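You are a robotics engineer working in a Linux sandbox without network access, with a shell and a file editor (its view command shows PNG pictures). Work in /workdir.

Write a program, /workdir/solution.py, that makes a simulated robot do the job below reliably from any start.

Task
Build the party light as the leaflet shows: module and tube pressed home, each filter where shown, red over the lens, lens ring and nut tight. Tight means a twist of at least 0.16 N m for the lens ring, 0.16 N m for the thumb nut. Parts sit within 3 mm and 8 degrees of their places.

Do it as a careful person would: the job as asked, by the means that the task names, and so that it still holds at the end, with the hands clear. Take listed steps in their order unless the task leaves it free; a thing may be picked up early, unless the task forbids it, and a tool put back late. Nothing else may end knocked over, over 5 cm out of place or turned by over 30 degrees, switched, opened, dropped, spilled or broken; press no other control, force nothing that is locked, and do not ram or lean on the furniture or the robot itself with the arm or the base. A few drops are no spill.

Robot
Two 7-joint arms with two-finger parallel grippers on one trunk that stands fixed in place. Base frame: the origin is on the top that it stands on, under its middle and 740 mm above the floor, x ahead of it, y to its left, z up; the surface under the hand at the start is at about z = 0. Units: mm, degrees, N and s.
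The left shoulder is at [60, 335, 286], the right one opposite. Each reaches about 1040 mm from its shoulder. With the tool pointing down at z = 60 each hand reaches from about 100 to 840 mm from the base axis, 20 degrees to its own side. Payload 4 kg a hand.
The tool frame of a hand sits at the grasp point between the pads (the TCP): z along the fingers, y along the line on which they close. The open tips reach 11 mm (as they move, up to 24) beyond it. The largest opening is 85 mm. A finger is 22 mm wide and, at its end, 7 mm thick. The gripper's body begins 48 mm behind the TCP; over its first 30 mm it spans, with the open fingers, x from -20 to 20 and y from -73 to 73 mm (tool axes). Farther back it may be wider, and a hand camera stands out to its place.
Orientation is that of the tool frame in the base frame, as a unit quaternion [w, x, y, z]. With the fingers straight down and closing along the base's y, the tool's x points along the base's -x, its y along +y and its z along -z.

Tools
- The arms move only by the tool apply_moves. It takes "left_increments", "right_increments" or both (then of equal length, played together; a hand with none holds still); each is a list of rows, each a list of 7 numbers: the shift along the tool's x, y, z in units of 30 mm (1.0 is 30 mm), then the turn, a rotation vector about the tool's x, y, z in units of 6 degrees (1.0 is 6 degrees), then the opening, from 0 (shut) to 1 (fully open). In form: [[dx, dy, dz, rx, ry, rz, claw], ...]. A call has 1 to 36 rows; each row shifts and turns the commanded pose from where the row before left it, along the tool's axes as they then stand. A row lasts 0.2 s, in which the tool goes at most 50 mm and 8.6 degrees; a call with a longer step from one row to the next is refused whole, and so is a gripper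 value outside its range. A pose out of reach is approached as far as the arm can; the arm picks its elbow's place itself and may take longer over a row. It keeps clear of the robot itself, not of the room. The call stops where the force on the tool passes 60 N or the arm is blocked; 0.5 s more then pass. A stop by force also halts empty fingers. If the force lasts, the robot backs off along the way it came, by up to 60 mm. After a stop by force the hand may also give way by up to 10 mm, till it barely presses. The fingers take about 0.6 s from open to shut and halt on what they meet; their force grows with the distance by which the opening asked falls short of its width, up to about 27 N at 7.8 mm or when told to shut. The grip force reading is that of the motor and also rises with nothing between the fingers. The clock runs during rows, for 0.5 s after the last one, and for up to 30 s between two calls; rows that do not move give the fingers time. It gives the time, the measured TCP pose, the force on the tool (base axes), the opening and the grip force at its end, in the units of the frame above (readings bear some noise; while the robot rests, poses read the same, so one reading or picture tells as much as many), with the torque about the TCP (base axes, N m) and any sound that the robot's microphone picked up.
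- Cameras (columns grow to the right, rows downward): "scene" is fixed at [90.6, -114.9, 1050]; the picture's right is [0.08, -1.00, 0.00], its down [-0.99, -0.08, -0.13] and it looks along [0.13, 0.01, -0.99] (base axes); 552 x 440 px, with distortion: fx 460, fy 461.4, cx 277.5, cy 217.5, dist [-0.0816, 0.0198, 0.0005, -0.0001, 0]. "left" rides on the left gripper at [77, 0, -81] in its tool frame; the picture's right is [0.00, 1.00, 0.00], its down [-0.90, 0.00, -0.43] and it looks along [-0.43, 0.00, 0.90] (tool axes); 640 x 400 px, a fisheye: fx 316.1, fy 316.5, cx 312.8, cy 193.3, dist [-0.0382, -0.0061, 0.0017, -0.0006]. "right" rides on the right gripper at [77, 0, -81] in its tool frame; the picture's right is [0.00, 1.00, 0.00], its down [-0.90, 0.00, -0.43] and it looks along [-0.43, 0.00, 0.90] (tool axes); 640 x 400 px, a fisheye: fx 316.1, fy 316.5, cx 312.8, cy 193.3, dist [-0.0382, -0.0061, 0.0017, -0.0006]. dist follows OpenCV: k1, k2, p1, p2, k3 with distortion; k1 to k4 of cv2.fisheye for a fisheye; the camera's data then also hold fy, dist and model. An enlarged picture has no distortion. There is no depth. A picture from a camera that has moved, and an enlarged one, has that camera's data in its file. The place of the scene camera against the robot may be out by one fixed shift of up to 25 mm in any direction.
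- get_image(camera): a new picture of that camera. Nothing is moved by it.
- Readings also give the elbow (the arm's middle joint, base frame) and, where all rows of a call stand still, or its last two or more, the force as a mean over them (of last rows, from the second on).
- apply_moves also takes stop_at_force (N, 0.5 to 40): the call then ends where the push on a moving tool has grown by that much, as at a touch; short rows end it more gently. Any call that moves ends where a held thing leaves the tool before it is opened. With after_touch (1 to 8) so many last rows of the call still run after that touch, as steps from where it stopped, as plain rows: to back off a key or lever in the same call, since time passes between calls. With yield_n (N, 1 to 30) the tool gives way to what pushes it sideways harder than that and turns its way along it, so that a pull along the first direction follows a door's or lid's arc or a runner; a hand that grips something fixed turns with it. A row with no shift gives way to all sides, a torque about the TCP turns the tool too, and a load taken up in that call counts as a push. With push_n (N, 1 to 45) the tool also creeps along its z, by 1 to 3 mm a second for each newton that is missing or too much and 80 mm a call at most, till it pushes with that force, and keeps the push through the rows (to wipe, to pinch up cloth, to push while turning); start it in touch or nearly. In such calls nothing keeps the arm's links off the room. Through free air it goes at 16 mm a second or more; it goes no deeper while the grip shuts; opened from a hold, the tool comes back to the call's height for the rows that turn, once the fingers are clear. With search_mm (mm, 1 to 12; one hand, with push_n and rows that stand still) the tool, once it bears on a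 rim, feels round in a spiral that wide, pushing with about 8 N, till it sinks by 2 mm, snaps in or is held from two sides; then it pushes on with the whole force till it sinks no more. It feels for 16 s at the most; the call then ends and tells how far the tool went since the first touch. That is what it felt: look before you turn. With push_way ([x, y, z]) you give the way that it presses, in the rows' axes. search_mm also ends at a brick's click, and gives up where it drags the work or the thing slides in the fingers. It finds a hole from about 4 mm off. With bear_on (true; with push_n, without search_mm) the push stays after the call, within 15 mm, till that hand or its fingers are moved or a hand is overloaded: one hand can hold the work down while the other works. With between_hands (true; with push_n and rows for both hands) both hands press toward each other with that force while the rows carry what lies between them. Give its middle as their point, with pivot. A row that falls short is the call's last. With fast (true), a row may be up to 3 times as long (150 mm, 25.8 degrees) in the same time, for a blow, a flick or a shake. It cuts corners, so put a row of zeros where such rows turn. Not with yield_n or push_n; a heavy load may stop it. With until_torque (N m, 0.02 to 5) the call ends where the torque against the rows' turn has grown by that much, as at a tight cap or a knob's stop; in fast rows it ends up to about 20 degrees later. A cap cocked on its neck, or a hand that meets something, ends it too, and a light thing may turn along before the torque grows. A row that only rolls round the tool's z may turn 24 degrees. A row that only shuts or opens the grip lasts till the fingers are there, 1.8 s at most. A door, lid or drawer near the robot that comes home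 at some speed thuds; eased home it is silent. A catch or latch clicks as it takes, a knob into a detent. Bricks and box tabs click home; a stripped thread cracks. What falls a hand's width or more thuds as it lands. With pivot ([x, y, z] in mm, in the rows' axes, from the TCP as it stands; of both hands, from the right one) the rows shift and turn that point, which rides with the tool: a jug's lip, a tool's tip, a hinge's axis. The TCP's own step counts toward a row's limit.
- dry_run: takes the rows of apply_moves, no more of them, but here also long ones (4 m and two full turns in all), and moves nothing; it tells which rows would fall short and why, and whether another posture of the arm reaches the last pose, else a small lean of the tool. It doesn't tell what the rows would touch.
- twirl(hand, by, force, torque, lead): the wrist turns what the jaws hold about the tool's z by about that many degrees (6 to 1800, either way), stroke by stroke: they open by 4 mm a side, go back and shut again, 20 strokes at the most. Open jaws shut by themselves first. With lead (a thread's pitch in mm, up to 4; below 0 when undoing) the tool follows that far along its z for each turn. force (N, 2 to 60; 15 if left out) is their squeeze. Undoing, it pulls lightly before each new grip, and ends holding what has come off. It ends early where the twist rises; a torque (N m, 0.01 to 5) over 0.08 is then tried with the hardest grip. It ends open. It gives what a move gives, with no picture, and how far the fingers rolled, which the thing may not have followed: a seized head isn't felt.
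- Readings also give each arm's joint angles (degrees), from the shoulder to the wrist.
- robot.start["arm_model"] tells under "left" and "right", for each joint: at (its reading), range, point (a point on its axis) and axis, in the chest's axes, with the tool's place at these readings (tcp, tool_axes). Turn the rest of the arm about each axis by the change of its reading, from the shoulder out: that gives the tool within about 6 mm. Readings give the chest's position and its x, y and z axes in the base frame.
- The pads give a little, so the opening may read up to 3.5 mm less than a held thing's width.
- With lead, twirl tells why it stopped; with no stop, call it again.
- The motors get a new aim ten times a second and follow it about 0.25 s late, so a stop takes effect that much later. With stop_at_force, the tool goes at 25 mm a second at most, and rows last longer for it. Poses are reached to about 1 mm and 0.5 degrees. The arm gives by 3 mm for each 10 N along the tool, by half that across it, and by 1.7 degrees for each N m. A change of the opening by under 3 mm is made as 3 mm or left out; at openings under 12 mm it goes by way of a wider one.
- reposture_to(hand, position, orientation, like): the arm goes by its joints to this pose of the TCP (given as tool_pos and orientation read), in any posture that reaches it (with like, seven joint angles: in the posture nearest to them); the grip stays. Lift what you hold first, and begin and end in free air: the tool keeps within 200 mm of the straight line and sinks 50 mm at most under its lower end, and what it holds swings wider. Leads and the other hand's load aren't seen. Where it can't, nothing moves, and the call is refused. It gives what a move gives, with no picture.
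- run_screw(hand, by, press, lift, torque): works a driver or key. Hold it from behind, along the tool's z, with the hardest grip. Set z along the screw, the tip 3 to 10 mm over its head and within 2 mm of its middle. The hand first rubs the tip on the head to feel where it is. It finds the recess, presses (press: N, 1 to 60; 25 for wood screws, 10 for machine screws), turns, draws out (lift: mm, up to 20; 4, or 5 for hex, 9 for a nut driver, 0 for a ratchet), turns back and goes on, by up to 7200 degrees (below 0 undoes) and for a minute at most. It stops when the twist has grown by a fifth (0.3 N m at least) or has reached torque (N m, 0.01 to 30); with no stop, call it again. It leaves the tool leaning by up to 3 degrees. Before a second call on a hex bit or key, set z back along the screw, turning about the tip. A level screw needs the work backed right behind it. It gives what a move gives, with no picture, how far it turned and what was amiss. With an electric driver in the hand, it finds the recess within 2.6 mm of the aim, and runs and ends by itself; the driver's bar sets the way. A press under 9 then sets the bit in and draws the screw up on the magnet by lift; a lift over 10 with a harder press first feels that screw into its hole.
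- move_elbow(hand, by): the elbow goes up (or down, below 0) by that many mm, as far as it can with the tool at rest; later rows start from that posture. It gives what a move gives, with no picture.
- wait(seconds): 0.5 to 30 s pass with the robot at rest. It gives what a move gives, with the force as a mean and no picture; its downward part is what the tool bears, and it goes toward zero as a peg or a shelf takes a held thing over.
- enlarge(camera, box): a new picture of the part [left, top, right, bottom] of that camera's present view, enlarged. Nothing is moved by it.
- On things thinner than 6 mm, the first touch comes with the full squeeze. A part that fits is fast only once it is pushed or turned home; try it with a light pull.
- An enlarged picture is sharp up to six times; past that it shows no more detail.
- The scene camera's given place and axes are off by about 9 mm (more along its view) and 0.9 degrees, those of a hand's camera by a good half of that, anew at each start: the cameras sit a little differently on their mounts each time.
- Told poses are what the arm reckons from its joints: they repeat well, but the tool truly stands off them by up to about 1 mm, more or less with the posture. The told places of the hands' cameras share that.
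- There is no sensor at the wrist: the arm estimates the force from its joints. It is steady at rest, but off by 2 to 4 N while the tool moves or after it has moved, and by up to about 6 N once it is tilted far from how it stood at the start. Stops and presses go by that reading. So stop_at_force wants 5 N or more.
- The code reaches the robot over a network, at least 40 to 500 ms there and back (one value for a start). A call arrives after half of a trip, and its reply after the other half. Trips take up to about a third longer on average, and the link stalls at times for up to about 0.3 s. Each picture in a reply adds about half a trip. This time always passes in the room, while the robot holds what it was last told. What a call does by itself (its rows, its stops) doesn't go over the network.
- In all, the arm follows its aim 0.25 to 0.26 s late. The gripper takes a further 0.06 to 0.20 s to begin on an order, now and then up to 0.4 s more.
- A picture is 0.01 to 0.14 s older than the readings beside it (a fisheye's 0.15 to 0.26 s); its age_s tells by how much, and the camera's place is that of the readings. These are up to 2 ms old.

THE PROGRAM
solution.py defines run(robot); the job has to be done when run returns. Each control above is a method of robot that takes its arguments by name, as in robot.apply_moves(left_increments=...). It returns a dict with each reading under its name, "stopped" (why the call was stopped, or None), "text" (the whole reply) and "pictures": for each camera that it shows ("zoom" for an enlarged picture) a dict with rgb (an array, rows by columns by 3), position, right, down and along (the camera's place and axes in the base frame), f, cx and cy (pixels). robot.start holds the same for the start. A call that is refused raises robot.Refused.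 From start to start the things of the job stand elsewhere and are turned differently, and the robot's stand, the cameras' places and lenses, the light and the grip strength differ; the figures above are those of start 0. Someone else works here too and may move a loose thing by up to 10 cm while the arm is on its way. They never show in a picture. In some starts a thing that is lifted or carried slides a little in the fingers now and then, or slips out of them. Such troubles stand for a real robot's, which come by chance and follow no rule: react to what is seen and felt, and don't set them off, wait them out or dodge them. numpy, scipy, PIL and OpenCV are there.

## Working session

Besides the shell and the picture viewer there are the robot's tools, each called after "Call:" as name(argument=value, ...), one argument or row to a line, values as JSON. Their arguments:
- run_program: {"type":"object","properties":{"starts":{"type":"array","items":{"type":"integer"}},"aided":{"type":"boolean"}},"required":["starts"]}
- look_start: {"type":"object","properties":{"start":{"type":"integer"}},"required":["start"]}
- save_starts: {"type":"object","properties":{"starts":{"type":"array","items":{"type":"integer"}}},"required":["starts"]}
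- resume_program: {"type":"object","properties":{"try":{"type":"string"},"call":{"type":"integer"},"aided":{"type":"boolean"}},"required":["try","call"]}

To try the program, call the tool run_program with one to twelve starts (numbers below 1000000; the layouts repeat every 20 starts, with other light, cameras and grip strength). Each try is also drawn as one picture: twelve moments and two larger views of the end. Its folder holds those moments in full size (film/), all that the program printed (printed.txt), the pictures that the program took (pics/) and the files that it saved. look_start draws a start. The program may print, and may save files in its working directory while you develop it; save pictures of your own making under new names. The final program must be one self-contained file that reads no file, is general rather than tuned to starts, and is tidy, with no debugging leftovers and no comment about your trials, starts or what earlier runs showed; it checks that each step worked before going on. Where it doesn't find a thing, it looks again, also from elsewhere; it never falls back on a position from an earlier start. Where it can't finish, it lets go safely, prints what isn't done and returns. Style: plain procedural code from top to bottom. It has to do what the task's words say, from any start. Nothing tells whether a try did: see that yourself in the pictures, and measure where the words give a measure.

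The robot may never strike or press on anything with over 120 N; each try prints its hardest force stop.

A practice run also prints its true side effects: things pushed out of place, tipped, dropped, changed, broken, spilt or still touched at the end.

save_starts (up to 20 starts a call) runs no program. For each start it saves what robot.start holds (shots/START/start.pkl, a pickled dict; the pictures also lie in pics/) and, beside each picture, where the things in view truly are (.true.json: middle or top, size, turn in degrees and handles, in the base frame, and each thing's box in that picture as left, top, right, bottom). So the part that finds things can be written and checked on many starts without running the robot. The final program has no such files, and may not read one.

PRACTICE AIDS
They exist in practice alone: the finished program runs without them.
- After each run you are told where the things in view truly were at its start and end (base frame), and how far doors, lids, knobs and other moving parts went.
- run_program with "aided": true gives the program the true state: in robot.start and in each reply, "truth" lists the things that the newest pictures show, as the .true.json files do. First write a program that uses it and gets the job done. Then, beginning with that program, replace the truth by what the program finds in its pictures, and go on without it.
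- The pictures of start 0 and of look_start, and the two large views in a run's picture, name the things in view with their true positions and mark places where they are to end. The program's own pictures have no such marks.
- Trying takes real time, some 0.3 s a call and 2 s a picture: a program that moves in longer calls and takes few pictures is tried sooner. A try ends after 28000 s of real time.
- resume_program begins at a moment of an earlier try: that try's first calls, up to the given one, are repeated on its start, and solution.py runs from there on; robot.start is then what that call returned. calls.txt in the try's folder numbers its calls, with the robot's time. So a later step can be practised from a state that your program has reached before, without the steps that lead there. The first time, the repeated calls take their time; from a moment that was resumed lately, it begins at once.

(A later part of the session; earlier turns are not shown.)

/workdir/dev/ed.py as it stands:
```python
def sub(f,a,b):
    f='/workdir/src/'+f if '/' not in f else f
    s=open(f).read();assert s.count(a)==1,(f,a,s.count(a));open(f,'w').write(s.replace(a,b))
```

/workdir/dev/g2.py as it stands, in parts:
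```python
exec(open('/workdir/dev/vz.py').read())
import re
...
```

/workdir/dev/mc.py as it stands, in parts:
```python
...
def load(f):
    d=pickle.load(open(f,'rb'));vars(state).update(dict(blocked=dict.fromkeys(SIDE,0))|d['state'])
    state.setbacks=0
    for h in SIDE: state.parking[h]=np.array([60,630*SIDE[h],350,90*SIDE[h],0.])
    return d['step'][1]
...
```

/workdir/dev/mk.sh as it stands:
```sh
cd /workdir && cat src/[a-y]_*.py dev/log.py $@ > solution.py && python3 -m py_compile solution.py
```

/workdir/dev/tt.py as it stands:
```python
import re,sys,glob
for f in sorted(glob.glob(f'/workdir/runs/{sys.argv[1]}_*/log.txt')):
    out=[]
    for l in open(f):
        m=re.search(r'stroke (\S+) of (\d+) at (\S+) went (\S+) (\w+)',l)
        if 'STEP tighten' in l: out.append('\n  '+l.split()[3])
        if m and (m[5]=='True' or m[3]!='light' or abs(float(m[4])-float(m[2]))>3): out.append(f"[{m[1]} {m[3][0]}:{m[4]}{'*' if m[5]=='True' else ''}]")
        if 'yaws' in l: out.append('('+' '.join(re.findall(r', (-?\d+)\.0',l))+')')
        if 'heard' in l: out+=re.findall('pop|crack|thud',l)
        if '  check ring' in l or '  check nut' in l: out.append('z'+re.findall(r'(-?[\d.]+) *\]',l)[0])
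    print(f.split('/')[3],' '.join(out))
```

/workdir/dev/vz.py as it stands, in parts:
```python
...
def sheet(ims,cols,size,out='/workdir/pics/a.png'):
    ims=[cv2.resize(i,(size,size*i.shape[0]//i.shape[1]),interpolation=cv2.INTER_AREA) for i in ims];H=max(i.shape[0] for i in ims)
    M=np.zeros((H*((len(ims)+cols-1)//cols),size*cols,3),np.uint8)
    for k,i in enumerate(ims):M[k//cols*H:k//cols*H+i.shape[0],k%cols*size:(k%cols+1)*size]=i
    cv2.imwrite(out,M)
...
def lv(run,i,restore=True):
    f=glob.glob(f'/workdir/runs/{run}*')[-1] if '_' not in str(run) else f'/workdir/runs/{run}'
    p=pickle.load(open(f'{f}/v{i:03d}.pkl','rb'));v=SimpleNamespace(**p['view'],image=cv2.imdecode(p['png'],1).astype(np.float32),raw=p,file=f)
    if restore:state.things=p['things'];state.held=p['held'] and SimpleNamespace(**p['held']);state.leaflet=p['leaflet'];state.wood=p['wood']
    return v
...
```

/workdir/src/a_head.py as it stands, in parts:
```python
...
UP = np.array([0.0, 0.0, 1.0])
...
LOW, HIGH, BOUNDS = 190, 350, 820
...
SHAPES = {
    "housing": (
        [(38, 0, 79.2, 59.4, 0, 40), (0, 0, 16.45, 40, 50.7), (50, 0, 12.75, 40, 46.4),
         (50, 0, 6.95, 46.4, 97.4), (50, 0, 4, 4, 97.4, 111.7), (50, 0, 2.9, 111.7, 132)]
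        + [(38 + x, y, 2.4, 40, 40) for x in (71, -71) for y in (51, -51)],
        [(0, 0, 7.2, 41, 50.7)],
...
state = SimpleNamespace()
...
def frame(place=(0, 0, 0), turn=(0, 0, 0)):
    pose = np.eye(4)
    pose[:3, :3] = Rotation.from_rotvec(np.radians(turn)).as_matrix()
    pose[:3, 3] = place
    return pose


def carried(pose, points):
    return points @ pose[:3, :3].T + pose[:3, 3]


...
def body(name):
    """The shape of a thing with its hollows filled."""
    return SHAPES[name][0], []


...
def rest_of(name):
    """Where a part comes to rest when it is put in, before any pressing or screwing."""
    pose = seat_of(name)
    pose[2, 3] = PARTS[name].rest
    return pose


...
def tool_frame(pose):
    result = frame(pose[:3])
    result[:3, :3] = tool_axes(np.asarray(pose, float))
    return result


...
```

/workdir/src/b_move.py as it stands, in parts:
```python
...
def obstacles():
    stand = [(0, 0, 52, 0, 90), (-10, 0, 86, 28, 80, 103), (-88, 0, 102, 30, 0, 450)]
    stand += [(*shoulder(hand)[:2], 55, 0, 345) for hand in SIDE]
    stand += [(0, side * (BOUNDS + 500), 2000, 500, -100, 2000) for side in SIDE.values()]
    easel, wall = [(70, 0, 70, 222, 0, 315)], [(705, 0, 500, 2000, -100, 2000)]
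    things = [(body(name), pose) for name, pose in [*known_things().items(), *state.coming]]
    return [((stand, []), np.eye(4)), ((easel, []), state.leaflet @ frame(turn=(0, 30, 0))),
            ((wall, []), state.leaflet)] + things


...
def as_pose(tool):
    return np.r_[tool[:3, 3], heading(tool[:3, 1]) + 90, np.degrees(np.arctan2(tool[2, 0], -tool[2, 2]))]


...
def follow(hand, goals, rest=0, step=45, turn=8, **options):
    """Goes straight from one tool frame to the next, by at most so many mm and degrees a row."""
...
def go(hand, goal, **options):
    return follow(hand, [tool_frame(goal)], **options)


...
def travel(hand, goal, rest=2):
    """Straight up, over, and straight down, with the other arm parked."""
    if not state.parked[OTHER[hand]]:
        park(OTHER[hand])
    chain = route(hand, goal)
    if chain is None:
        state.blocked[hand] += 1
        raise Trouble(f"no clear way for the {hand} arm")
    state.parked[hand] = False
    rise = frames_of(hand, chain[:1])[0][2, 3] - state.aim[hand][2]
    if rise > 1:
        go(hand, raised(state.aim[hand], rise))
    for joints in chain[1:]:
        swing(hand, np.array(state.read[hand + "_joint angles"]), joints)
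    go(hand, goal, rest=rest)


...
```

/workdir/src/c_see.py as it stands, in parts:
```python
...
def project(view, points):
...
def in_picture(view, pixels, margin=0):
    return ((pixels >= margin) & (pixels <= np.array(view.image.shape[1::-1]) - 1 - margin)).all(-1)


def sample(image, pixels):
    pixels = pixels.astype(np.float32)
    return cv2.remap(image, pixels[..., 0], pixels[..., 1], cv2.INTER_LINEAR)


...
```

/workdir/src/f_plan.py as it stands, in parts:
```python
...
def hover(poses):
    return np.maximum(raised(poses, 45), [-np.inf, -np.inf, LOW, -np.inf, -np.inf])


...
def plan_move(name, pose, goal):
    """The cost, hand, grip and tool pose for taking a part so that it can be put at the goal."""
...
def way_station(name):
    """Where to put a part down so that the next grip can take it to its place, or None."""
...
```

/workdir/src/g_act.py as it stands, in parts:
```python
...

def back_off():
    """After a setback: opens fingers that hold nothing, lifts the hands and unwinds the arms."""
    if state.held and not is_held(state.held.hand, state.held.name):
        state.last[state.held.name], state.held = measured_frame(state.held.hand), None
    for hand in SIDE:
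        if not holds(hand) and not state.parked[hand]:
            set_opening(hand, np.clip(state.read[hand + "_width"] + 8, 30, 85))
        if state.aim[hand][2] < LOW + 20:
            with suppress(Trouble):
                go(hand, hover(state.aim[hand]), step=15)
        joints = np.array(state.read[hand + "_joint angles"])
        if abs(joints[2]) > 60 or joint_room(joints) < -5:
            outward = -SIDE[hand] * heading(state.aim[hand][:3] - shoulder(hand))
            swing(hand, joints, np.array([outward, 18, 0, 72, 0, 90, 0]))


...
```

View /workdir/pics/a.png

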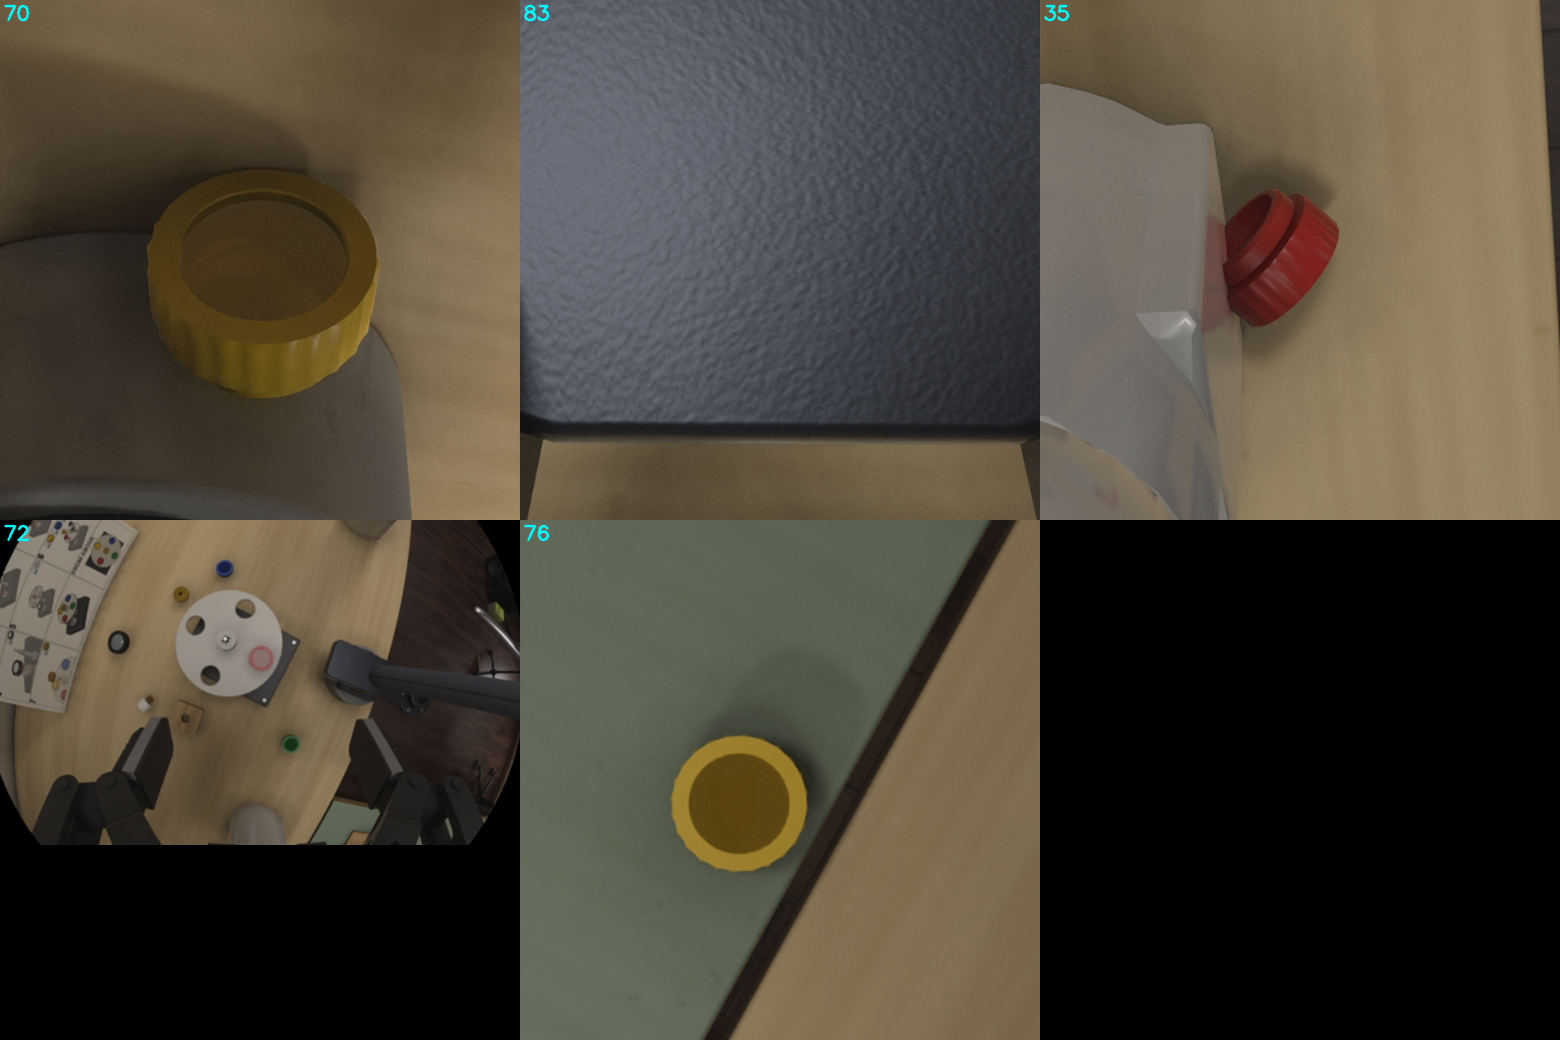

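```bash
cd /workdir; python3 - <<'E'
exec(open('/workdir/dev/ed.py').read())
sub('a_head.py','''    """The shape of a thing with its hollows filled."""
    return SHAPES[name][0], []
''','''    """The shape of a thing with its hollows filled, and the space under the wheel too."""
    return SHAPES[name][0] + [(0, 0, 71.7, -100, 0)] * (name == "wheel"), []
''')
sub('b_move.py','(-10, 0, 86, 28, 80, 103)','(-10, 0, 86, 28, 0, 103)')
sub('g_act.py','''        if state.aim[hand][2] < LOW + 20:
            with suppress(Trouble):
                go(hand, hover(state.aim[hand]), step=15)
''','''        if state.aim[hand][2] < LOW + 20:
            rise(hand)
''')
sub('g_act.py','''def back_off():''','''def rise(hand):
    """Lifts a hand; where it cannot go straight up, draws it back along the fingers first."""
    for back in (0, 30, 30):
        with suppress(Trouble):
            out = as_pose(state.command[hand] @ frame(-back * UP))
            return follow(hand, [tool_frame(out), tool_frame(hover(out))], step=15)


def back_off():''')
E
grep -n "rise" src/*.py; sed -i 's/    rise = frames_of/    climb = frames_of/; s/    if rise > 1:/    if climb > 1:/; s/raised(state.aim\[hand\], rise))/raised(state.aim[hand], climb))/' src/b_move.py; sh dev/mk.sh; python3 - <<'E'
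import sys;sys.path.insert(0,'/workdir/dev')
from mc import *
# every part of every layout must still have a plan
bad=0;n=0;seen=set()
for f in sorted(glob.glob('/workdir/runs/04[68]_*/s_mount_*.pkl')):
    name=load(f);lay=int(f.split('start')[1].split('/')[0])%20
    if (lay,name) in seen or name not in state.things:continue
    seen.add((lay,name));n+=1
    if plan_move(name,state.things[name],rest_of(name))[0]==np.inf:
        st=way_station(name);print(f.split('/')[3],name,state.things[name][:2,3],'station',None if st is None else st[:2,3])
print(n)
E
```

```text
src/b_move.py:174:    rise = frames_of(hand, chain[:1])[0][2, 3] - state.aim[hand][2]
src/b_move.py:175:    if rise > 1:
src/b_move.py:176:        go(hand, raised(state.aim[hand], rise))
src/g_act.py:380:def rise(hand):
src/g_act.py:396:            rise(hand)
046_start10 module [119.9  86.3] station [ 371.  -244.4]
046_start14 module [124.8 -33.5] station [180.   2.]
046_start17 module [173.7 -61. ] station [ 411.  -124.4]
046_start19 module [167.9 -90.1] station [  42. -140.]
046_start8 module [128.6  24.9] station [ 284.4 -251. ]
048_start24 module [280.8 238.1] station [395.6  91. ]
048_start35 module [ 158. -134.] station [ 380. -198.]
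155
```

Call:
run_program(
  starts=[40,41,42,43,44,45,46,47,48,49,50,51],
)

```text
start 40: the program ran to its end; ended at 964 s after 451 calls; force stops 0; side effects: none; picture: runs/051_start40/film.png
truly, at the start (base frame, mm): party light housing middle [391.0, 34.0, 66.0], turned 23.0 degrees; filter wheel middle [290.0, -392.0, 12.0], turned -15.0 degrees; red filter middle [177.0, -236.0, 9.0], turned 15.0 degrees; green filter middle [378.0, -256.0, 9.0], turned 138.0 degrees; blue filter middle [243.0, -230.0, 9.0], turned -136.0 degrees; yellow filter middle [203.0, -60.0, 9.0], turned 16.0 degrees; led module middle [142.0, 150.0, 12.0], turned 93.0 degrees; lens tube middle [282.0, -141.0, 21.0], turned -79.0 degrees; lens ring middle [276.0, 205.0, 8.0], turned 2.0 degrees; thumb nut middle [321.0, 270.0, 8.0], turned -73.0 degrees; leaflet middle [611.0, -153.0, 133.0], turned -90.0 degrees; lamp holder block middle [245.0, 70.0, 8.0], turned -90.0 degrees
truly, at the end (base frame, mm): party light housing middle [391.0, 34.0, 66.0], turned 23.0 degrees; filter wheel middle [402.0, 39.0, 109.0], turned -67.0 degrees; red filter middle [355.0, 20.0, 106.0], turned -142.0 degrees; green filter middle [421.0, -8.0, 106.0], turned 71.0 degrees; blue filter middle [448.0, 58.0, 106.0], turned -114.0 degrees; yellow filter middle [383.0, 85.0, 106.0], turned 118.0 degrees; lens tube middle [356.0, 20.0, 61.0], turned 152.0 degrees; lens ring middle [356.0, 20.0, 82.0], turned 6.0 degrees; thumb nut middle [402.0, 39.0, 129.0], turned -159.0 degrees; platter middle [303.0, -585.0, 20.0], turned -90.0 degrees
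Setback: the right arm stopped: stopped (right hand): the held thing left the tool; the commanded pose is now the measured one
Setback: the right arm stopped: stopped (right hand): the held thing left the tool; the commanded pose is now the measured one
done ['module', 'tube', 'ring', 'wheel', 'red', 'yellow', 'blue', 'green', 'nut']

start 41: the program ran to its end; ended at 935 s after 430 calls; force stops 0; side effects: none; picture: runs/051_start41/film.png
truly, at the start (base frame, mm): party light housing middle [264.0, 35.0, 66.0], turned -5.0 degrees; filter wheel middle [387.0, -151.0, 12.0], turned -101.0 degrees; red filter middle [184.0, -321.0, 9.0], turned -81.0 degrees; green filter middle [399.0, 153.0, 9.0], turned 71.0 degrees; blue filter middle [173.0, -136.0, 9.0], turned 126.0 degrees; yellow filter middle [255.0, -149.0, 9.0], turned -130.0 degrees; led module middle [240.0, -70.0, 12.0], turned 75.0 degrees; lens tube middle [394.0, 78.0, 21.0], turned 109.0 degrees; lens ring middle [416.0, 307.0, 8.0], turned 87.0 degrees; thumb nut middle [334.0, 173.0, 8.0], turned -101.0 degrees; leaflet middle [600.0, 22.0, 133.0], turned -88.0 degrees; pitch knob middle [405.0, -400.0, 9.0], turned -90.0 degrees; volume knob middle [435.0, -440.0, 9.0], turned -90.0 degrees; lamp holder block middle [245.0, 170.0, 8.0], turned -90.0 degrees; idler wheel middle [440.0, -500.0, 8.0], turned -90.0 degrees; platter middle [303.0, -485.0, 20.0], turned -90.0 degrees
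truly, at the end (base frame, mm): party light housing middle [264.0, 35.0, 66.0], turned -5.0 degrees; filter wheel middle [276.0, 34.0, 109.0], turned -95.0 degrees; red filter middle [226.0, 38.0, 106.0], turned 174.0 degrees; green filter middle [272.0, -16.0, 106.0], turned -24.0 degrees; blue filter middle [326.0, 29.0, 106.0], turned 119.0 degrees; yellow filter middle [281.0, 84.0, 106.0], turned -44.0 degrees; led module middle [226.0, 38.0, 55.0], turned -123.0 degrees; lens tube middle [226.0, 38.0, 61.0], turned -165.0 degrees; lens ring middle [226.0, 38.0, 82.0], turned 60.0 degrees; thumb nut middle [276.0, 34.0, 129.0], turned 64.0 degrees; turntable plinth middle [320.0, -740.0, 29.0], turned -90.0 degrees; platter middle [303.0, -485.0, 20.0], turned -90.0 degrees
Setback: the left arm stopped: stopped (left hand): the held thing left the tool; the commanded pose is now the measured one
done ['module', 'tube', 'ring', 'wheel', 'red', 'yellow', 'blue', 'green', 'nut']

start 42: the program ran to its end; ended at 935 s after 445 calls; force stops 0; side effects: none; picture: runs/051_start42/film.png
truly, at the start (base frame, mm): party light housing middle [343.0, 38.0, 66.0], turned -17.0 degrees; filter wheel middle [419.0, -200.0, 12.0], turned 178.0 degrees; red filter middle [474.0, -89.0, 9.0], turned -119.0 degrees; green filter middle [364.0, 233.0, 9.0], turned -106.0 degrees; blue filter middle [150.0, -318.0, 9.0], turned -30.0 degrees; yellow filter middle [159.0, -139.0, 9.0], turned 6.0 degrees; led module middle [399.0, 298.0, 12.0], turned -87.0 degrees; lens tube middle [286.0, -92.0, 21.0], turned -71.0 degrees; lens ring middle [203.0, 88.0, 8.0], turned 78.0 degrees; thumb nut middle [210.0, -41.0, 8.0], turned -14.0 degrees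; leaflet middle [609.0, 20.0, 133.0], turned -90.0 degrees; lamp holder block middle [245.0, 170.0, 8.0], turned -90.0 degrees; pitch knob middle [405.0, -400.0, 9.0], turned -90.0 degrees; volume knob middle [435.0, -440.0, 9.0], turned -90.0 degrees
truly, at the end (base frame, mm): party light housing middle [343.0, 38.0, 66.0], turned -17.0 degrees; filter wheel middle [354.0, 35.0, 109.0], turned -107.0 degrees; red filter middle [306.0, 50.0, 106.0], turned -7.0 degrees; green filter middle [339.0, -13.0, 106.0], turned 147.0 degrees; blue filter middle [402.0, 19.0, 106.0], turned -68.0 degrees; yellow filter middle [369.0, 83.0, 106.0], turned 79.0 degrees; led module middle [307.0, 49.0, 55.0], turned -107.0 degrees; lens tube middle [307.0, 49.0, 61.0], turned 42.0 degrees; lens ring middle [307.0, 49.0, 82.0], turned -174.0 degrees; thumb nut middle [354.0, 34.0, 129.0], turned 79.0 degrees; turntable plinth middle [320.0, -740.0, 29.0], turned -90.0 degrees; platter middle [303.0, -485.0, 20.0], turned -90.0 degrees
Setback: the ring was missed
done ['module', 'tube', 'ring', 'wheel', 'red', 'yellow', 'blue', 'green', 'nut']

start 43: the program ran to its end; ended at 950 s after 446 calls; force stops 0; side effects: none; picture: runs/051_start43/film.png
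truly, at the start (base frame, mm): party light housing middle [386.0, 161.0, 66.0], turned -13.0 degrees; filter wheel middle [414.0, -161.0, 12.0], turned -135.0 degrees; red filter middle [154.0, -241.0, 9.0], turned -24.0 degrees; green filter middle [356.0, 279.0, 9.0], turned 48.0 degrees; blue filter middle [248.0, 15.0, 9.0], turned -103.0 degrees; yellow filter middle [219.0, 131.0, 9.0], turned 174.0 degrees; led module middle [451.0, 395.0, 12.0], turned -64.0 degrees; lens tube middle [314.0, 392.0, 21.0], turned 149.0 degrees; lens ring middle [427.0, 314.0, 8.0], turned -143.0 degrees; thumb nut middle [216.0, 201.0, 8.0], turned -120.0 degrees; leaflet middle [609.0, 179.0, 133.0], turned -89.0 degrees; lamp holder block middle [245.0, 270.0, 8.0], turned -90.0 degrees; pitch knob middle [405.0, -300.0, 9.0], turned -90.0 degrees; volume knob middle [435.0, -340.0, 9.0], turned -90.0 degrees
truly, at the end (base frame, mm): party light housing middle [386.0, 161.0, 66.0], turned -13.0 degrees; filter wheel middle [398.0, 159.0, 109.0], turned 77.0 degrees; red filter middle [349.0, 170.0, 106.0], turned 163.0 degrees; green filter middle [387.0, 110.0, 106.0], turned 65.0 degrees; blue filter middle [447.0, 148.0, 106.0], turned -116.0 degrees; yellow filter middle [409.0, 208.0, 106.0], turned -159.0 degrees; led module middle [349.0, 170.0, 55.0], turned -94.0 degrees; lens tube middle [349.0, 170.0, 61.0], turned 24.0 degrees; lens ring middle [349.0, 170.0, 82.0], turned -157.0 degrees; thumb nut middle [398.0, 159.0, 129.0], turned 37.0 degrees; turntable plinth middle [320.0, -640.0, 29.0], turned -90.0 degrees; handle stem middle [-222.0, 526.0, 17.0], turned 65.0 degrees
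done ['module', 'tube', 'ring', 'wheel', 'red', 'yellow', 'blue', 'green', 'nut']

start 44: the program ran to its end; ended at 825 s after 407 calls; force stops 0; side effects: none; picture: runs/051_start44/film.png
truly, at the start (base frame, mm): party light housing middle [238.0, 9.0, 66.0], turned -153.0 degrees; filter wheel middle [410.0, -170.0, 12.0], turned -89.0 degrees; red filter middle [393.0, -294.0, 9.0], turned 122.0 degrees; green filter middle [268.0, 336.0, 9.0], turned 112.0 degrees; blue filter middle [92.0, -184.0, 9.0], turned 167.0 degrees; yellow filter middle [209.0, -225.0, 9.0], turned -99.0 degrees; led module middle [271.0, 245.0, 12.0], turned -84.0 degrees; lens tube middle [332.0, 253.0, 21.0], turned 7.0 degrees; lens ring middle [426.0, 31.0, 8.0], turned -78.0 degrees; thumb nut middle [454.0, -45.0, 8.0], turned -26.0 degrees; leaflet middle [604.0, 63.0, 133.0], turned -88.0 degrees; lamp holder block middle [245.0, 170.0, 8.0], turned -90.0 degrees; pitch knob middle [405.0, -400.0, 9.0], turned -90.0 degrees; volume knob middle [435.0, -440.0, 9.0], turned -90.0 degrees; platter middle [303.0, -485.0, 20.0], turned -90.0 degrees; idler wheel middle [440.0, -500.0, 8.0], turned -90.0 degrees
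truly, at the end (base frame, mm): party light housing middle [238.0, 9.0, 66.0], turned -153.0 degrees; filter wheel middle [227.0, 4.0, 109.0], turned 27.0 degrees; red filter middle [272.0, 26.0, 106.0], turned 151.0 degrees; green filter middle [204.0, 48.0, 106.0], turned -168.0 degrees; blue filter middle [182.0, -19.0, 106.0], turned 14.0 degrees; yellow filter middle [250.0, -41.0, 106.0], turned -162.0 degrees; led module middle [272.0, 26.0, 55.0], turned -79.0 degrees; lens tube middle [271.0, 26.0, 61.0], turned -84.0 degrees; lens ring middle [271.0, 26.0, 82.0], turned 114.0 degrees; thumb nut middle [227.0, 4.0, 129.0], turned 0.0 degrees; turntable plinth middle [320.0, -740.0, 29.0], turned -90.0 degrees; platter middle [303.0, -485.0, 20.0], turned -90.0 degrees
done ['module', 'tube', 'ring', 'wheel', 'red', 'yellow', 'blue', 'green', 'nut']

start 45: the program ran to its end; ended at 1053 s after 446 calls; force stops 0; side effects: none; picture: runs/051_start45/film.png
truly, at the start (base frame, mm): party light housing middle [324.0, 48.0, 66.0], turned -171.0 degrees; filter wheel middle [380.0, -226.0, 12.0], turned 14.0 degrees; red filter middle [125.0, -244.0, 9.0], turned 29.0 degrees; green filter middle [244.0, 263.0, 9.0], turned 111.0 degrees; blue filter middle [395.0, -94.0, 9.0], turned -6.0 degrees; yellow filter middle [161.0, -55.0, 9.0], turned 46.0 degrees; led module middle [521.0, 312.0, 12.0], turned -44.0 degrees; lens tube middle [465.0, 75.0, 21.0], turned 77.0 degrees; lens ring middle [347.0, 177.0, 8.0], turned -60.0 degrees; thumb nut middle [145.0, 225.0, 8.0], turned 88.0 degrees; lamp holder block middle [245.0, 170.0, 8.0], turned -90.0 degrees; leaflet middle [616.0, 18.0, 133.0], turned -90.0 degrees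; pitch knob middle [405.0, -400.0, 9.0], turned -90.0 degrees; volume knob middle [435.0, -440.0, 9.0], turned -90.0 degrees; platter middle [303.0, -485.0, 20.0], turned -90.0 degrees; idler wheel middle [440.0, -500.0, 8.0], turned -90.0 degrees
truly, at the end (base frame, mm): party light housing middle [324.0, 47.0, 66.0], turned -171.0 degrees; filter wheel middle [312.0, 46.0, 109.0], turned 9.0 degrees; red filter middle [362.0, 53.0, 106.0], turned -26.0 degrees; green filter middle [304.0, 95.0, 106.0], turned -149.0 degrees; blue filter middle [263.0, 38.0, 106.0], turned -178.0 degrees; yellow filter middle [320.0, -3.0, 106.0], turned -35.0 degrees; led module middle [362.0, 53.0, 55.0], turned -60.0 degrees; lens tube middle [361.0, 53.0, 61.0], turned -109.0 degrees; lens ring middle [361.0, 53.0, 82.0], turned 54.0 degrees; thumb nut middle [312.0, 46.0, 129.0], turned 98.0 degrees; turntable plinth middle [320.0, -740.0, 29.0], turned -90.0 degrees; platter middle [303.0, -485.0, 20.0], turned -90.0 degrees
Setback: the right arm stopped: stopped (right hand): the held thing left the tool; the commanded pose is now the measured one
Setback: the left arm stopped: stopped (left hand): the held thing left the tool; the commanded pose is now the measured one
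Setback: the red had to be moved into the open
done ['module', 'tube', 'ring', 'wheel', 'red', 'yellow', 'blue', 'green', 'nut']

start 46: the program ran to its end; ended at 938 s after 418 calls; force stops 0; side effects: none; picture: runs/051_start46/film.png
truly, at the start (base frame, mm): party light housing middle [197.0, 32.0, 66.0], turned -7.0 degrees; filter wheel middle [372.0, -267.0, 12.0], turned 87.0 degrees; red filter middle [143.0, -260.0, 9.0], turned 121.0 degrees; green filter middle [63.0, 146.0, 9.0], turned 105.0 degrees; blue filter middle [276.0, -99.0, 9.0], turned -149.0 degrees; yellow filter middle [394.0, -6.0, 9.0], turned -109.0 degrees; led module middle [324.0, 173.0, 12.0], turned -36.0 degrees; lens tube middle [306.0, 270.0, 21.0], turned -110.0 degrees; lens ring middle [423.0, 91.0, 8.0], turned -113.0 degrees; thumb nut middle [333.0, -29.0, 8.0], turned 59.0 degrees; leaflet middle [603.0, 66.0, 133.0], turned -94.0 degrees; lamp holder block middle [245.0, 170.0, 8.0], turned -90.0 degrees; pitch knob middle [405.0, -400.0, 9.0], turned -90.0 degrees; volume knob middle [435.0, -440.0, 9.0], turned -90.0 degrees; idler wheel middle [440.0, -500.0, 8.0], turned -90.0 degrees; platter middle [303.0, -485.0, 20.0], turned -90.0 degrees
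truly, at the end (base frame, mm): party light housing middle [197.0, 32.0, 66.0], turned -7.0 degrees; filter wheel middle [209.0, 31.0, 109.0], turned 174.0 degrees; red filter middle [159.0, 36.0, 106.0], turned -5.0 degrees; green filter middle [203.0, -19.0, 106.0], turned -92.0 degrees; blue filter middle [258.0, 25.0, 106.0], turned 110.0 degrees; yellow filter middle [214.0, 81.0, 106.0], turned -25.0 degrees; led module middle [159.0, 37.0, 55.0], turned -85.0 degrees; lens tube middle [159.0, 37.0, 61.0], turned -70.0 degrees; lens ring middle [159.0, 37.0, 82.0], turned -132.0 degrees; thumb nut middle [209.0, 31.0, 129.0], turned -147.0 degrees; turntable plinth middle [320.0, -740.0, 29.0], turned -90.0 degrees; platter middle [303.0, -485.0, 20.0], turned -90.0 degrees
Setback: the blue was missed
done ['module', 'tube', 'ring', 'wheel', 'red', 'yellow', 'blue', 'green', 'nut']

start 47: the program ran to its end; ended at 974 s after 428 calls; force stops 0; side effects: none; picture: runs/051_start47/film.png
truly, at the start (base frame, mm): party light housing middle [269.0, -124.0, 66.0], turned 173.0 degrees; filter wheel middle [269.0, -292.0, 12.0], turned -174.0 degrees; red filter middle [109.0, -179.0, 9.0], turned 155.0 degrees; green filter middle [417.0, -108.0, 9.0], turned 158.0 degrees; blue filter middle [294.0, 47.0, 9.0], turned -80.0 degrees; yellow filter middle [25.0, -161.0, 9.0], turned 132.0 degrees; led module middle [401.0, 203.0, 12.0], turned -60.0 degrees; lens tube middle [330.0, 306.0, 21.0], turned -112.0 degrees; lens ring middle [211.0, 22.0, 8.0], turned -95.0 degrees; thumb nut middle [275.0, 234.0, 8.0], turned -126.0 degrees; leaflet middle [565.0, 48.0, 133.0], turned -90.0 degrees; pitch knob middle [355.0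, -400.0, 9.0], turned -90.0 degrees; volume knob middle [385.0, -440.0, 9.0], turned -90.0 degrees; idler wheel middle [390.0, -500.0, 8.0], turned -90.0 degrees; lamp holder block middle [195.0, 170.0, 8.0], turned -90.0 degrees; platter middle [253.0, -485.0, 20.0], turned -90.0 degrees
truly, at the end (base frame, mm): party light housing middle [268.0, -124.0, 66.0], turned 173.0 degrees; filter wheel middle [257.0, -123.0, 109.0], turned -97.0 degrees; red filter middle [307.0, -129.0, 106.0], turned -96.0 degrees; green filter middle [263.0, -73.0, 106.0], turned -139.0 degrees; blue filter middle [207.0, -117.0, 106.0], turned 94.0 degrees; yellow filter middle [251.0, -172.0, 106.0], turned -114.0 degrees; led module middle [306.0, -129.0, 55.0], turned 56.0 degrees; lens tube middle [306.0, -129.0, 61.0], turned -130.0 degrees; lens ring middle [306.0, -129.0, 82.0], turned 68.0 degrees; thumb nut middle [257.0, -123.0, 129.0], turned -133.0 degrees; turntable plinth middle [270.0, -740.0, 29.0], turned -90.0 degrees; platter middle [253.0, -485.0, 20.0], turned -90.0 degrees
Setback: the red was missed
done ['module', 'tube', 'ring', 'wheel', 'red', 'yellow', 'blue', 'green', 'nut']

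start 48: the program ran to its end; ended at 1066 s after 442 calls; force stops 0; side effects: none; picture: runs/051_start48/film.png
truly, at the start (base frame, mm): party light housing middle [285.0, -77.0, 66.0], turned 14.0 degrees; filter wheel middle [375.0, -393.0, 12.0], turned -89.0 degrees; red filter middle [149.0, -302.0, 9.0], turned 136.0 degrees; green filter middle [266.0, 119.0, 9.0], turned -119.0 degrees; blue filter middle [131.0, -29.0, 9.0], turned 116.0 degrees; yellow filter middle [218.0, -227.0, 9.0], turned 60.0 degrees; led module middle [121.0, 36.0, 12.0], turned -145.0 degrees; lens tube middle [120.0, -159.0, 21.0], turned -42.0 degrees; lens ring middle [262.0, 185.0, 8.0], turned 101.0 degrees; thumb nut middle [207.0, 142.0, 8.0], turned -87.0 degrees; leaflet middle [553.0, -59.0, 133.0], turned -95.0 degrees; pitch knob middle [355.0, -500.0, 9.0], turned -90.0 degrees; volume knob middle [385.0, -540.0, 9.0], turned -90.0 degrees; idler wheel middle [390.0, -600.0, 8.0], turned -90.0 degrees; platter middle [253.0, -585.0, 20.0], turned -90.0 degrees; lamp holder block middle [195.0, 70.0, 8.0], turned -90.0 degrees
truly, at the end (base frame, mm): party light housing middle [284.0, -77.0, 66.0], turned 14.0 degrees; filter wheel middle [296.0, -74.0, 109.0], turned 14.0 degrees; red filter middle [247.0, -86.0, 106.0], turned -40.0 degrees; green filter middle [308.0, -122.0, 106.0], turned 163.0 degrees; blue filter middle [344.0, -61.0, 106.0], turned -20.0 degrees; yellow filter middle [283.0, -25.0, 106.0], turned 5.0 degrees; led module middle [247.0, -86.0, 55.0], turned -102.0 degrees; lens tube middle [247.0, -86.0, 61.0], turned -141.0 degrees; lens ring middle [247.0, -86.0, 82.0], turned 105.0 degrees; thumb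 nut middle [296.0, -74.0, 129.0], turned 107.0 degrees; platter middle [253.0, -585.0, 20.0], turned -90.0 degrees; turntable plinth middle [270.0, -840.0, 29.0], turned -90.0 degrees
Setback: the module was missed
done ['module', 'tube', 'ring', 'wheel', 'red', 'yellow', 'blue', 'green', 'nut']

start 49: the program ran to its end; ended at 1040 s after 452 calls; force stops 0; side effects: none; picture: runs/051_start49/film.png
truly, at the start (base frame, mm): party light housing middle [230.0, -15.0, 66.0], turned -94.0 degrees; filter wheel middle [346.0, -285.0, 12.0], turned -81.0 degrees; red filter middle [150.0, -274.0, 9.0], turned 25.0 degrees; green filter middle [396.0, 34.0, 9.0], turned -62.0 degrees; blue filter middle [184.0, -205.0, 9.0], turned 103.0 degrees; yellow filter middle [161.0, -403.0, 9.0], turned -84.0 degrees; led module middle [304.0, 217.0, 12.0], turned 10.0 degrees; lens tube middle [364.0, -33.0, 21.0], turned -135.0 degrees; lens ring middle [54.0, 138.0, 8.0], turned 4.0 degrees; thumb nut middle [249.0, 207.0, 8.0], turned -17.0 degrees; leaflet middle [553.0, -73.0, 133.0], turned -90.0 degrees; pitch knob middle [355.0, -450.0, 9.0], turned -90.0 degrees; volume knob middle [385.0, -490.0, 9.0], turned -90.0 degrees; lamp holder block middle [195.0, 120.0, 8.0], turned -90.0 degrees; idler wheel middle [390.0, -550.0, 8.0], turned -90.0 degrees
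truly, at the end (base frame, mm): party light housing middle [230.0, -15.0, 66.0], turned -94.0 degrees; filter wheel middle [229.0, -27.0, 109.0], turned -95.0 degrees; red filter middle [233.0, 23.0, 106.0], turned 81.0 degrees; green filter middle [179.0, -23.0, 106.0], turned 114.0 degrees; blue filter middle [225.0, -77.0, 106.0], turned 6.0 degrees; yellow filter middle [279.0, -31.0, 106.0], turned 71.0 degrees; led module middle [233.0, 22.0, 55.0], turned -25.0 degrees; lens tube middle [233.0, 22.0, 61.0], turned 137.0 degrees; lens ring middle [233.0, 22.0, 82.0], turned 146.0 degrees; thumb nut middle [229.0, -27.0, 129.0], turned 67.0 degrees; platter middle [253.0, -535.0, 20.0], turned -90.0 degrees; turntable plinth middle [270.0, -790.0, 29.0], turned -90.0 degrees
Setback: the left arm stopped: stopped in row 5 (left hand): the held thing left the tool; the commanded pose is now the measured one
done ['module', 'tube', 'ring', 'wheel', 'red', 'yellow', 'blue', 'green', 'nut']

start 50: the program ran to its end; ended at 929 s after 423 calls; force stops 0; side effects: none; picture: runs/051_start50/film.png
truly, at the start (base frame, mm): party light housing middle [234.0, -196.0, 66.0], turned 74.0 degrees; filter wheel middle [327.0, -431.0, 12.0], turned -97.0 degrees; red filter middle [188.0, -428.0, 9.0], turned -114.0 degrees; green filter middle [395.0, 147.0, 9.0], turned -136.0 degrees; blue filter middle [87.0, -188.0, 9.0], turned -170.0 degrees; yellow filter middle [4.0, -449.0, 9.0], turned -58.0 degrees; led module middle [108.0, 80.0, 12.0], turned 93.0 degrees; lens tube middle [229.0, 168.0, 21.0], turned 152.0 degrees; lens ring middle [404.0, -14.0, 8.0], turned -132.0 degrees; thumb nut middle [281.0, -46.0, 8.0], turned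 95.0 degrees; leaflet middle [565.0, -103.0, 133.0], turned -90.0 degrees; volume knob middle [385.0, -590.0, 9.0], turned -90.0 degrees; idler wheel middle [390.0, -650.0, 8.0], turned -90.0 degrees; motor pulley middle [380.0, -710.0, 8.0], turned -90.0 degrees; pitch knob middle [355.0, -550.0, 9.0], turned -90.0 degrees; platter middle [253.0, -635.0, 20.0], turned -90.0 degrees
truly, at the end (base frame, mm): party light housing middle [234.0, -196.0, 66.0], turned 74.0 degrees; filter wheel middle [237.0, -185.0, 109.0], turned 73.0 degrees; red filter middle [223.0, -232.0, 106.0], turned -130.0 degrees; green filter middle [285.0, -199.0, 106.0], turned -154.0 degrees; blue filter middle [252.0, -136.0, 106.0], turned -157.0 degrees; yellow filter middle [190.0, -170.0, 106.0], turned 137.0 degrees; led module middle [223.0, -232.0, 55.0], turned -14.0 degrees; lens tube middle [223.0, -232.0, 61.0], turned 73.0 degrees; lens ring middle [223.0, -232.0, 82.0], turned -70.0 degrees; thumb nut middle [237.0, -184.0, 129.0], turned -42.0 degrees; platter middle [253.0, -635.0, 20.0], turned -90.0 degrees
done ['module', 'tube', 'ring', 'wheel', 'red', 'yellow', 'blue', 'green', 'nut']

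start 51: the program ran to its end; ended at 926 s after 412 calls; force stops 0; side effects: none; picture: runs/051_start51/film.png
truly, at the start (base frame, mm): party light housing middle [295.0, 120.0, 66.0], turned -90.0 degrees; filter wheel middle [379.0, -72.0, 12.0], turned -69.0 degrees; red filter middle [397.0, 91.0, 9.0], turned 10.0 degrees; green filter middle [129.0, 155.0, 9.0], turned -1.0 degrees; blue filter middle [239.0, -146.0, 9.0], turned -64.0 degrees; yellow filter middle [84.0, -88.0, 9.0], turned -149.0 degrees; led module middle [245.0, -5.0, 12.0], turned -153.0 degrees; lens tube middle [440.0, 448.0, 21.0], turned 151.0 degrees; lens ring middle [473.0, 161.0, 8.0], turned 96.0 degrees; thumb nut middle [111.0, 415.0, 8.0], turned -12.0 degrees; leaflet middle [618.0, 132.0, 133.0], turned -90.0 degrees; pitch knob middle [405.0, -300.0, 9.0], turned -90.0 degrees; lamp holder block middle [245.0, 270.0, 8.0], turned -90.0 degrees; volume knob middle [435.0, -340.0, 9.0], turned -90.0 degrees; idler wheel middle [440.0, -400.0, 8.0], turned -90.0 degrees; platter middle [303.0, -385.0, 20.0], turned -90.0 degrees
truly, at the end (base frame, mm): party light housing middle [295.0, 120.0, 66.0], turned -90.0 degrees; filter wheel middle [295.0, 108.0, 109.0], turned -90.0 degrees; red filter middle [295.0, 158.0, 106.0], turned -51.0 degrees; green filter middle [244.0, 108.0, 106.0], turned 148.0 degrees; blue filter middle [295.0, 58.0, 106.0], turned -153.0 degrees; yellow filter middle [345.0, 108.0, 106.0], turned -120.0 degrees; led module middle [295.0, 158.0, 55.0], turned 33.0 degrees; lens ring middle [295.0, 158.0, 82.0], turned -4.0 degrees; thumb nut middle [295.0, 108.0, 129.0], turned -22.0 degrees; turntable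 plinth middle [320.0, -640.0, 29.0], turned -90.0 degrees; handle stem middle [-222.0, 526.0, 17.0], turned 65.0 degrees
done ['module', 'tube', 'ring', 'wheel', 'red', 'yellow', 'blue', 'green', 'nut']
```

```bash
cd /workdir; cp -r src old/src_051; cat dev/leaf.py; python3 dev/tt.py 051 | cut -c1-220
```

```text
import sys,pickle,numpy as np,cv2,json
exec(open('dev/lib0.py').read())
out=[]
for i in range(20):
    s=pickle.load(open(f'shots/{i}/start.pkl','rb'))
    d={}
    for c in ['left','right','scene']:
        for t in json.load(open(f'shots/{i}/pics/000_{c}.true.json'))['things']: d[t['name']]=t
    L=d['leaflet'];a=np.radians(L['yaw']);ex=np.array([np.cos(a),np.sin(a),0]);ey=np.array([-np.sin(a),np.cos(a),0])
    o=np.array([*L['centre'][:2],0])-96.5*ey; up=ey*np.cos(1.05)+np.array([0,0,np.sin(1.05)])
    U,V=np.meshgrid(np.arange(30,240,1.2),np.arange(130,-40,-1.2))
    P=o+U.reshape(-1,1)*ex+V.reshape(-1,1)*up
    for c in('scene','right'):
        z=s['pictures'][c];uv=project(z,P).reshape(*U.shape,2).astype('f4')
        im=cv2.remap(z['rgb'][...,::-1].copy(),uv[...,0],uv[...,1],cv2.INTER_CUBIC);cv2.putText(im,str(i),(0,12),0,.5,(255,0,255));out.append(im)
cv2.imwrite('pics/a.png',np.vstack([np.hstack(out[r*8:r*8+8]) for r in range(5)]))
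051_start40 z-0.1 
  ring [900 h:4*] [904 h:5*] [909 h:1*] [910 h:12*] z1.1 thud thud z-0.1 
  nut [2160 h:30] [2190 h:19*] [2209 h:4*] [2213 h:21*] [2234 h:35] z0.5
051_start41 z-0.6 
  ring [900 h:27*] [927 h:3*] [930 h:11*] [941 h:20*] z0.2 thud z0.9 
  nut [2160 h:30] [2190 h:30] [2220 h:7*] [2227 h:10*] [2238 h:10*] [2248 h:35] z0.5
051_start42 z-0.8 
  ring [900 h:11*] [911 h:3*] [914 h:2*] [916 h:10*] z-0.2 z0.5 
  nut [2160 h:30] [2190 h:13*] [2203 h:15*] [2218 h:14*] [2232 h:35] z0.4
051_start43 z-0.1 
  ring [900 h:9*] [909 h:2*] [911 h:5*] [916 h:4*] z0.7 z1.6 
  nut [2160 h:4*] [2164 h:4*] [2168 h:3*] [2171 h:35] z0.3
051_start44 pop z-0.3 
  ring [900 h:6*] [906 h:2*] [908 h:3*] [912 h:2*] z0.3 z2.3 
  nut [2160 h:11*] [2171 h:3*] [2174 h:18*] [2192 h:21*] z0.9
051_start45 thud pop z0.2 
  ring [900 h:8*] [908 h:3*] [911 h:6*] [917 h:15*] z0.2 thud z1.6 
  nut [2160 h:14*] [2174 h:18*] [2192 h:2*] [2194 h:23*] z1.2
051_start46 z-1.4 
  ring [900 h:10*] [910 h:2*] [911 h:3*] [914 h:4*] z0.1 z2.3 
  nut [2160 h:17*] [2177 h:2*] [2179 h:3*] [2182 h:22*] z0.4
051_start47 z-1.3 
  ring [900 h:10*] [910 h:1*] [912 h:2*] [914 h:9*] z0.2 z1.1 
  nut [2160 h:28*] [2188 h:0*] [2189 h:1*] [2189 h:35] z0.5
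051_start48 z-0.3 
  ring [900 h:22*] [922 h:2*] [924 h:4*] [928 h:5*] z1. z2.6 
  nut [2160 h:30] [2190 h:19*] [2209 h:2*] [2211 h:2*] [2212 h:19*] z1.3
051_start49 pop z0.2 
  ring [900 h:7*] [907 h:5*] [912 h:4*] [916 h:25*] z1.1 z1.1 
  nut [2160 h:30] [2190 h:30] [2220 h:11*] [2231 h:10*] [2241 h:10*] [2251 h:35] z0.1
051_start50 z-1.1 
  ring [900 h:2*] [902 h:13*] [915 h:1*] [916 h:4*] z0.6 z0.4 
  nut [2160 h:7*] [2167 h:7*] [2174 h:17*] [2190 h:35] z2.1
051_start51 z-0.8 
  ring [900 h:11*] [911 h:3*] [914 h:2*] [916 h:4*] z0.4 z0.4 
  nut [2160 h:24*] [2184 h:2*] [2186 h:1*] [2187 h:24*] z0.8
```

View /workdir/runs/051_start45/film.png

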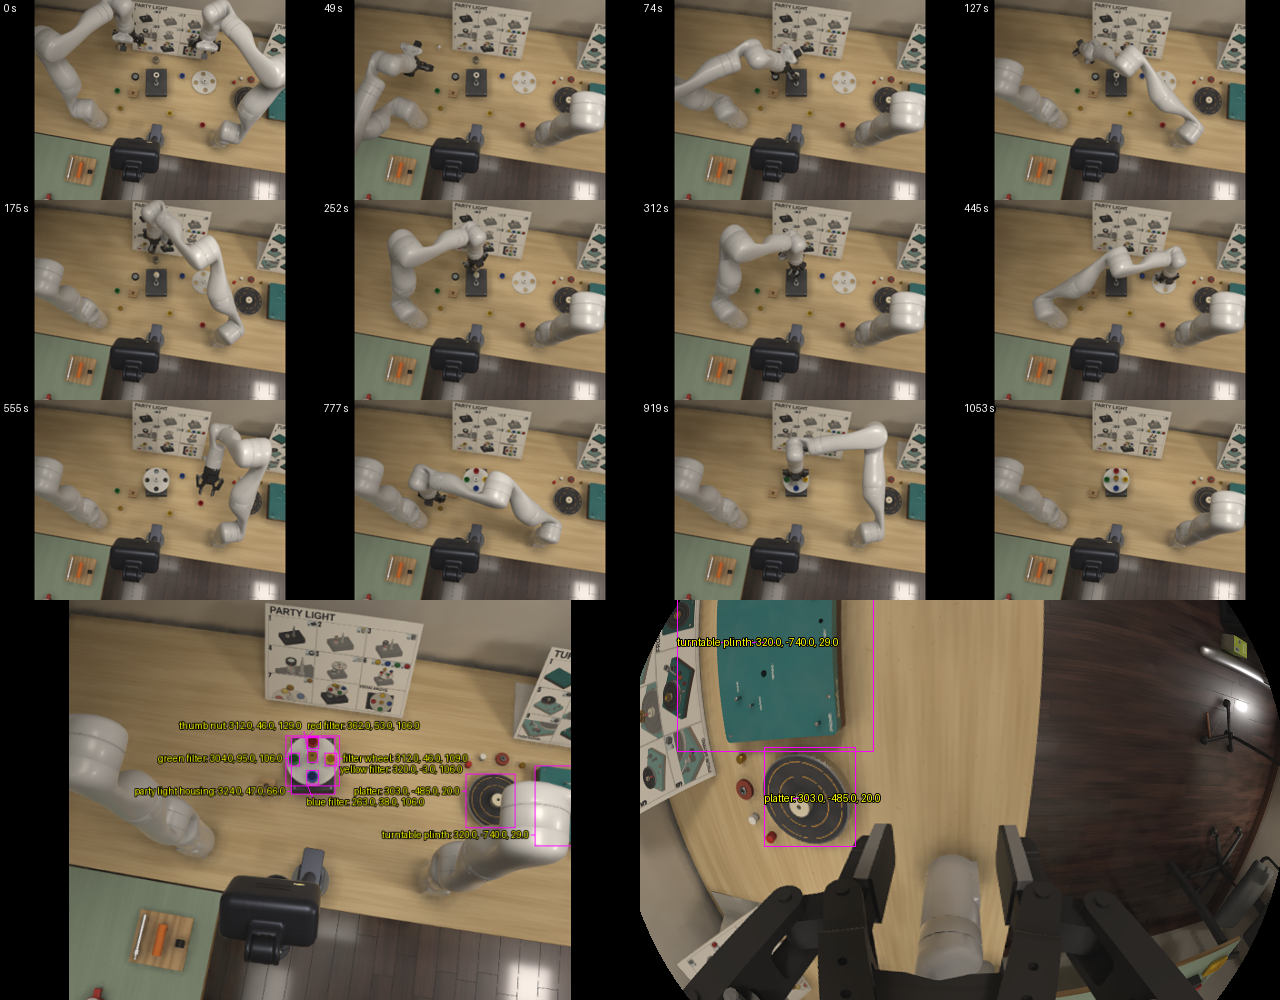

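```bash
cd /workdir; cat > dev/leaf2.py <<'E'
exec(open('/workdir/dev/vz.py').read())
ims=[]
for d in sorted(glob.glob(f'/workdir/runs/{sys.argv[1]}_start*')):
    run=d.split('/')[-1];best=(0,None)
    Lf=lv(run,12).raw['leaflet']
    U,V=np.meshgrid(np.arange(-40,-230,-.7),np.arange(140,-20,-.7))
    P=carried(Lf,np.stack([V*.5,U,V*.866],-1))
    for i in range(1,40):
        v=lv(run,i)
        if v.dist is None:continue
        px=project(v,P)
        if in_picture(v,px).all():
            a=abs(cv2.contourArea(px[[0,0,-1,-1],[0,-1,-1,0]].astype('f4')))
            if a>best[0]:best=a,sample(v.image,px)
    im=np.clip(best[1][...,::-1]*1.3,0,255).astype(np.uint8).copy();cv2.putText(im,run[-2:],(3,18),0,.6,(255,0,255),2);ims.append(im)
sheet(ims,4,380)
E
python3 dev/leaf2.py 051
```

```text
(no output)
```

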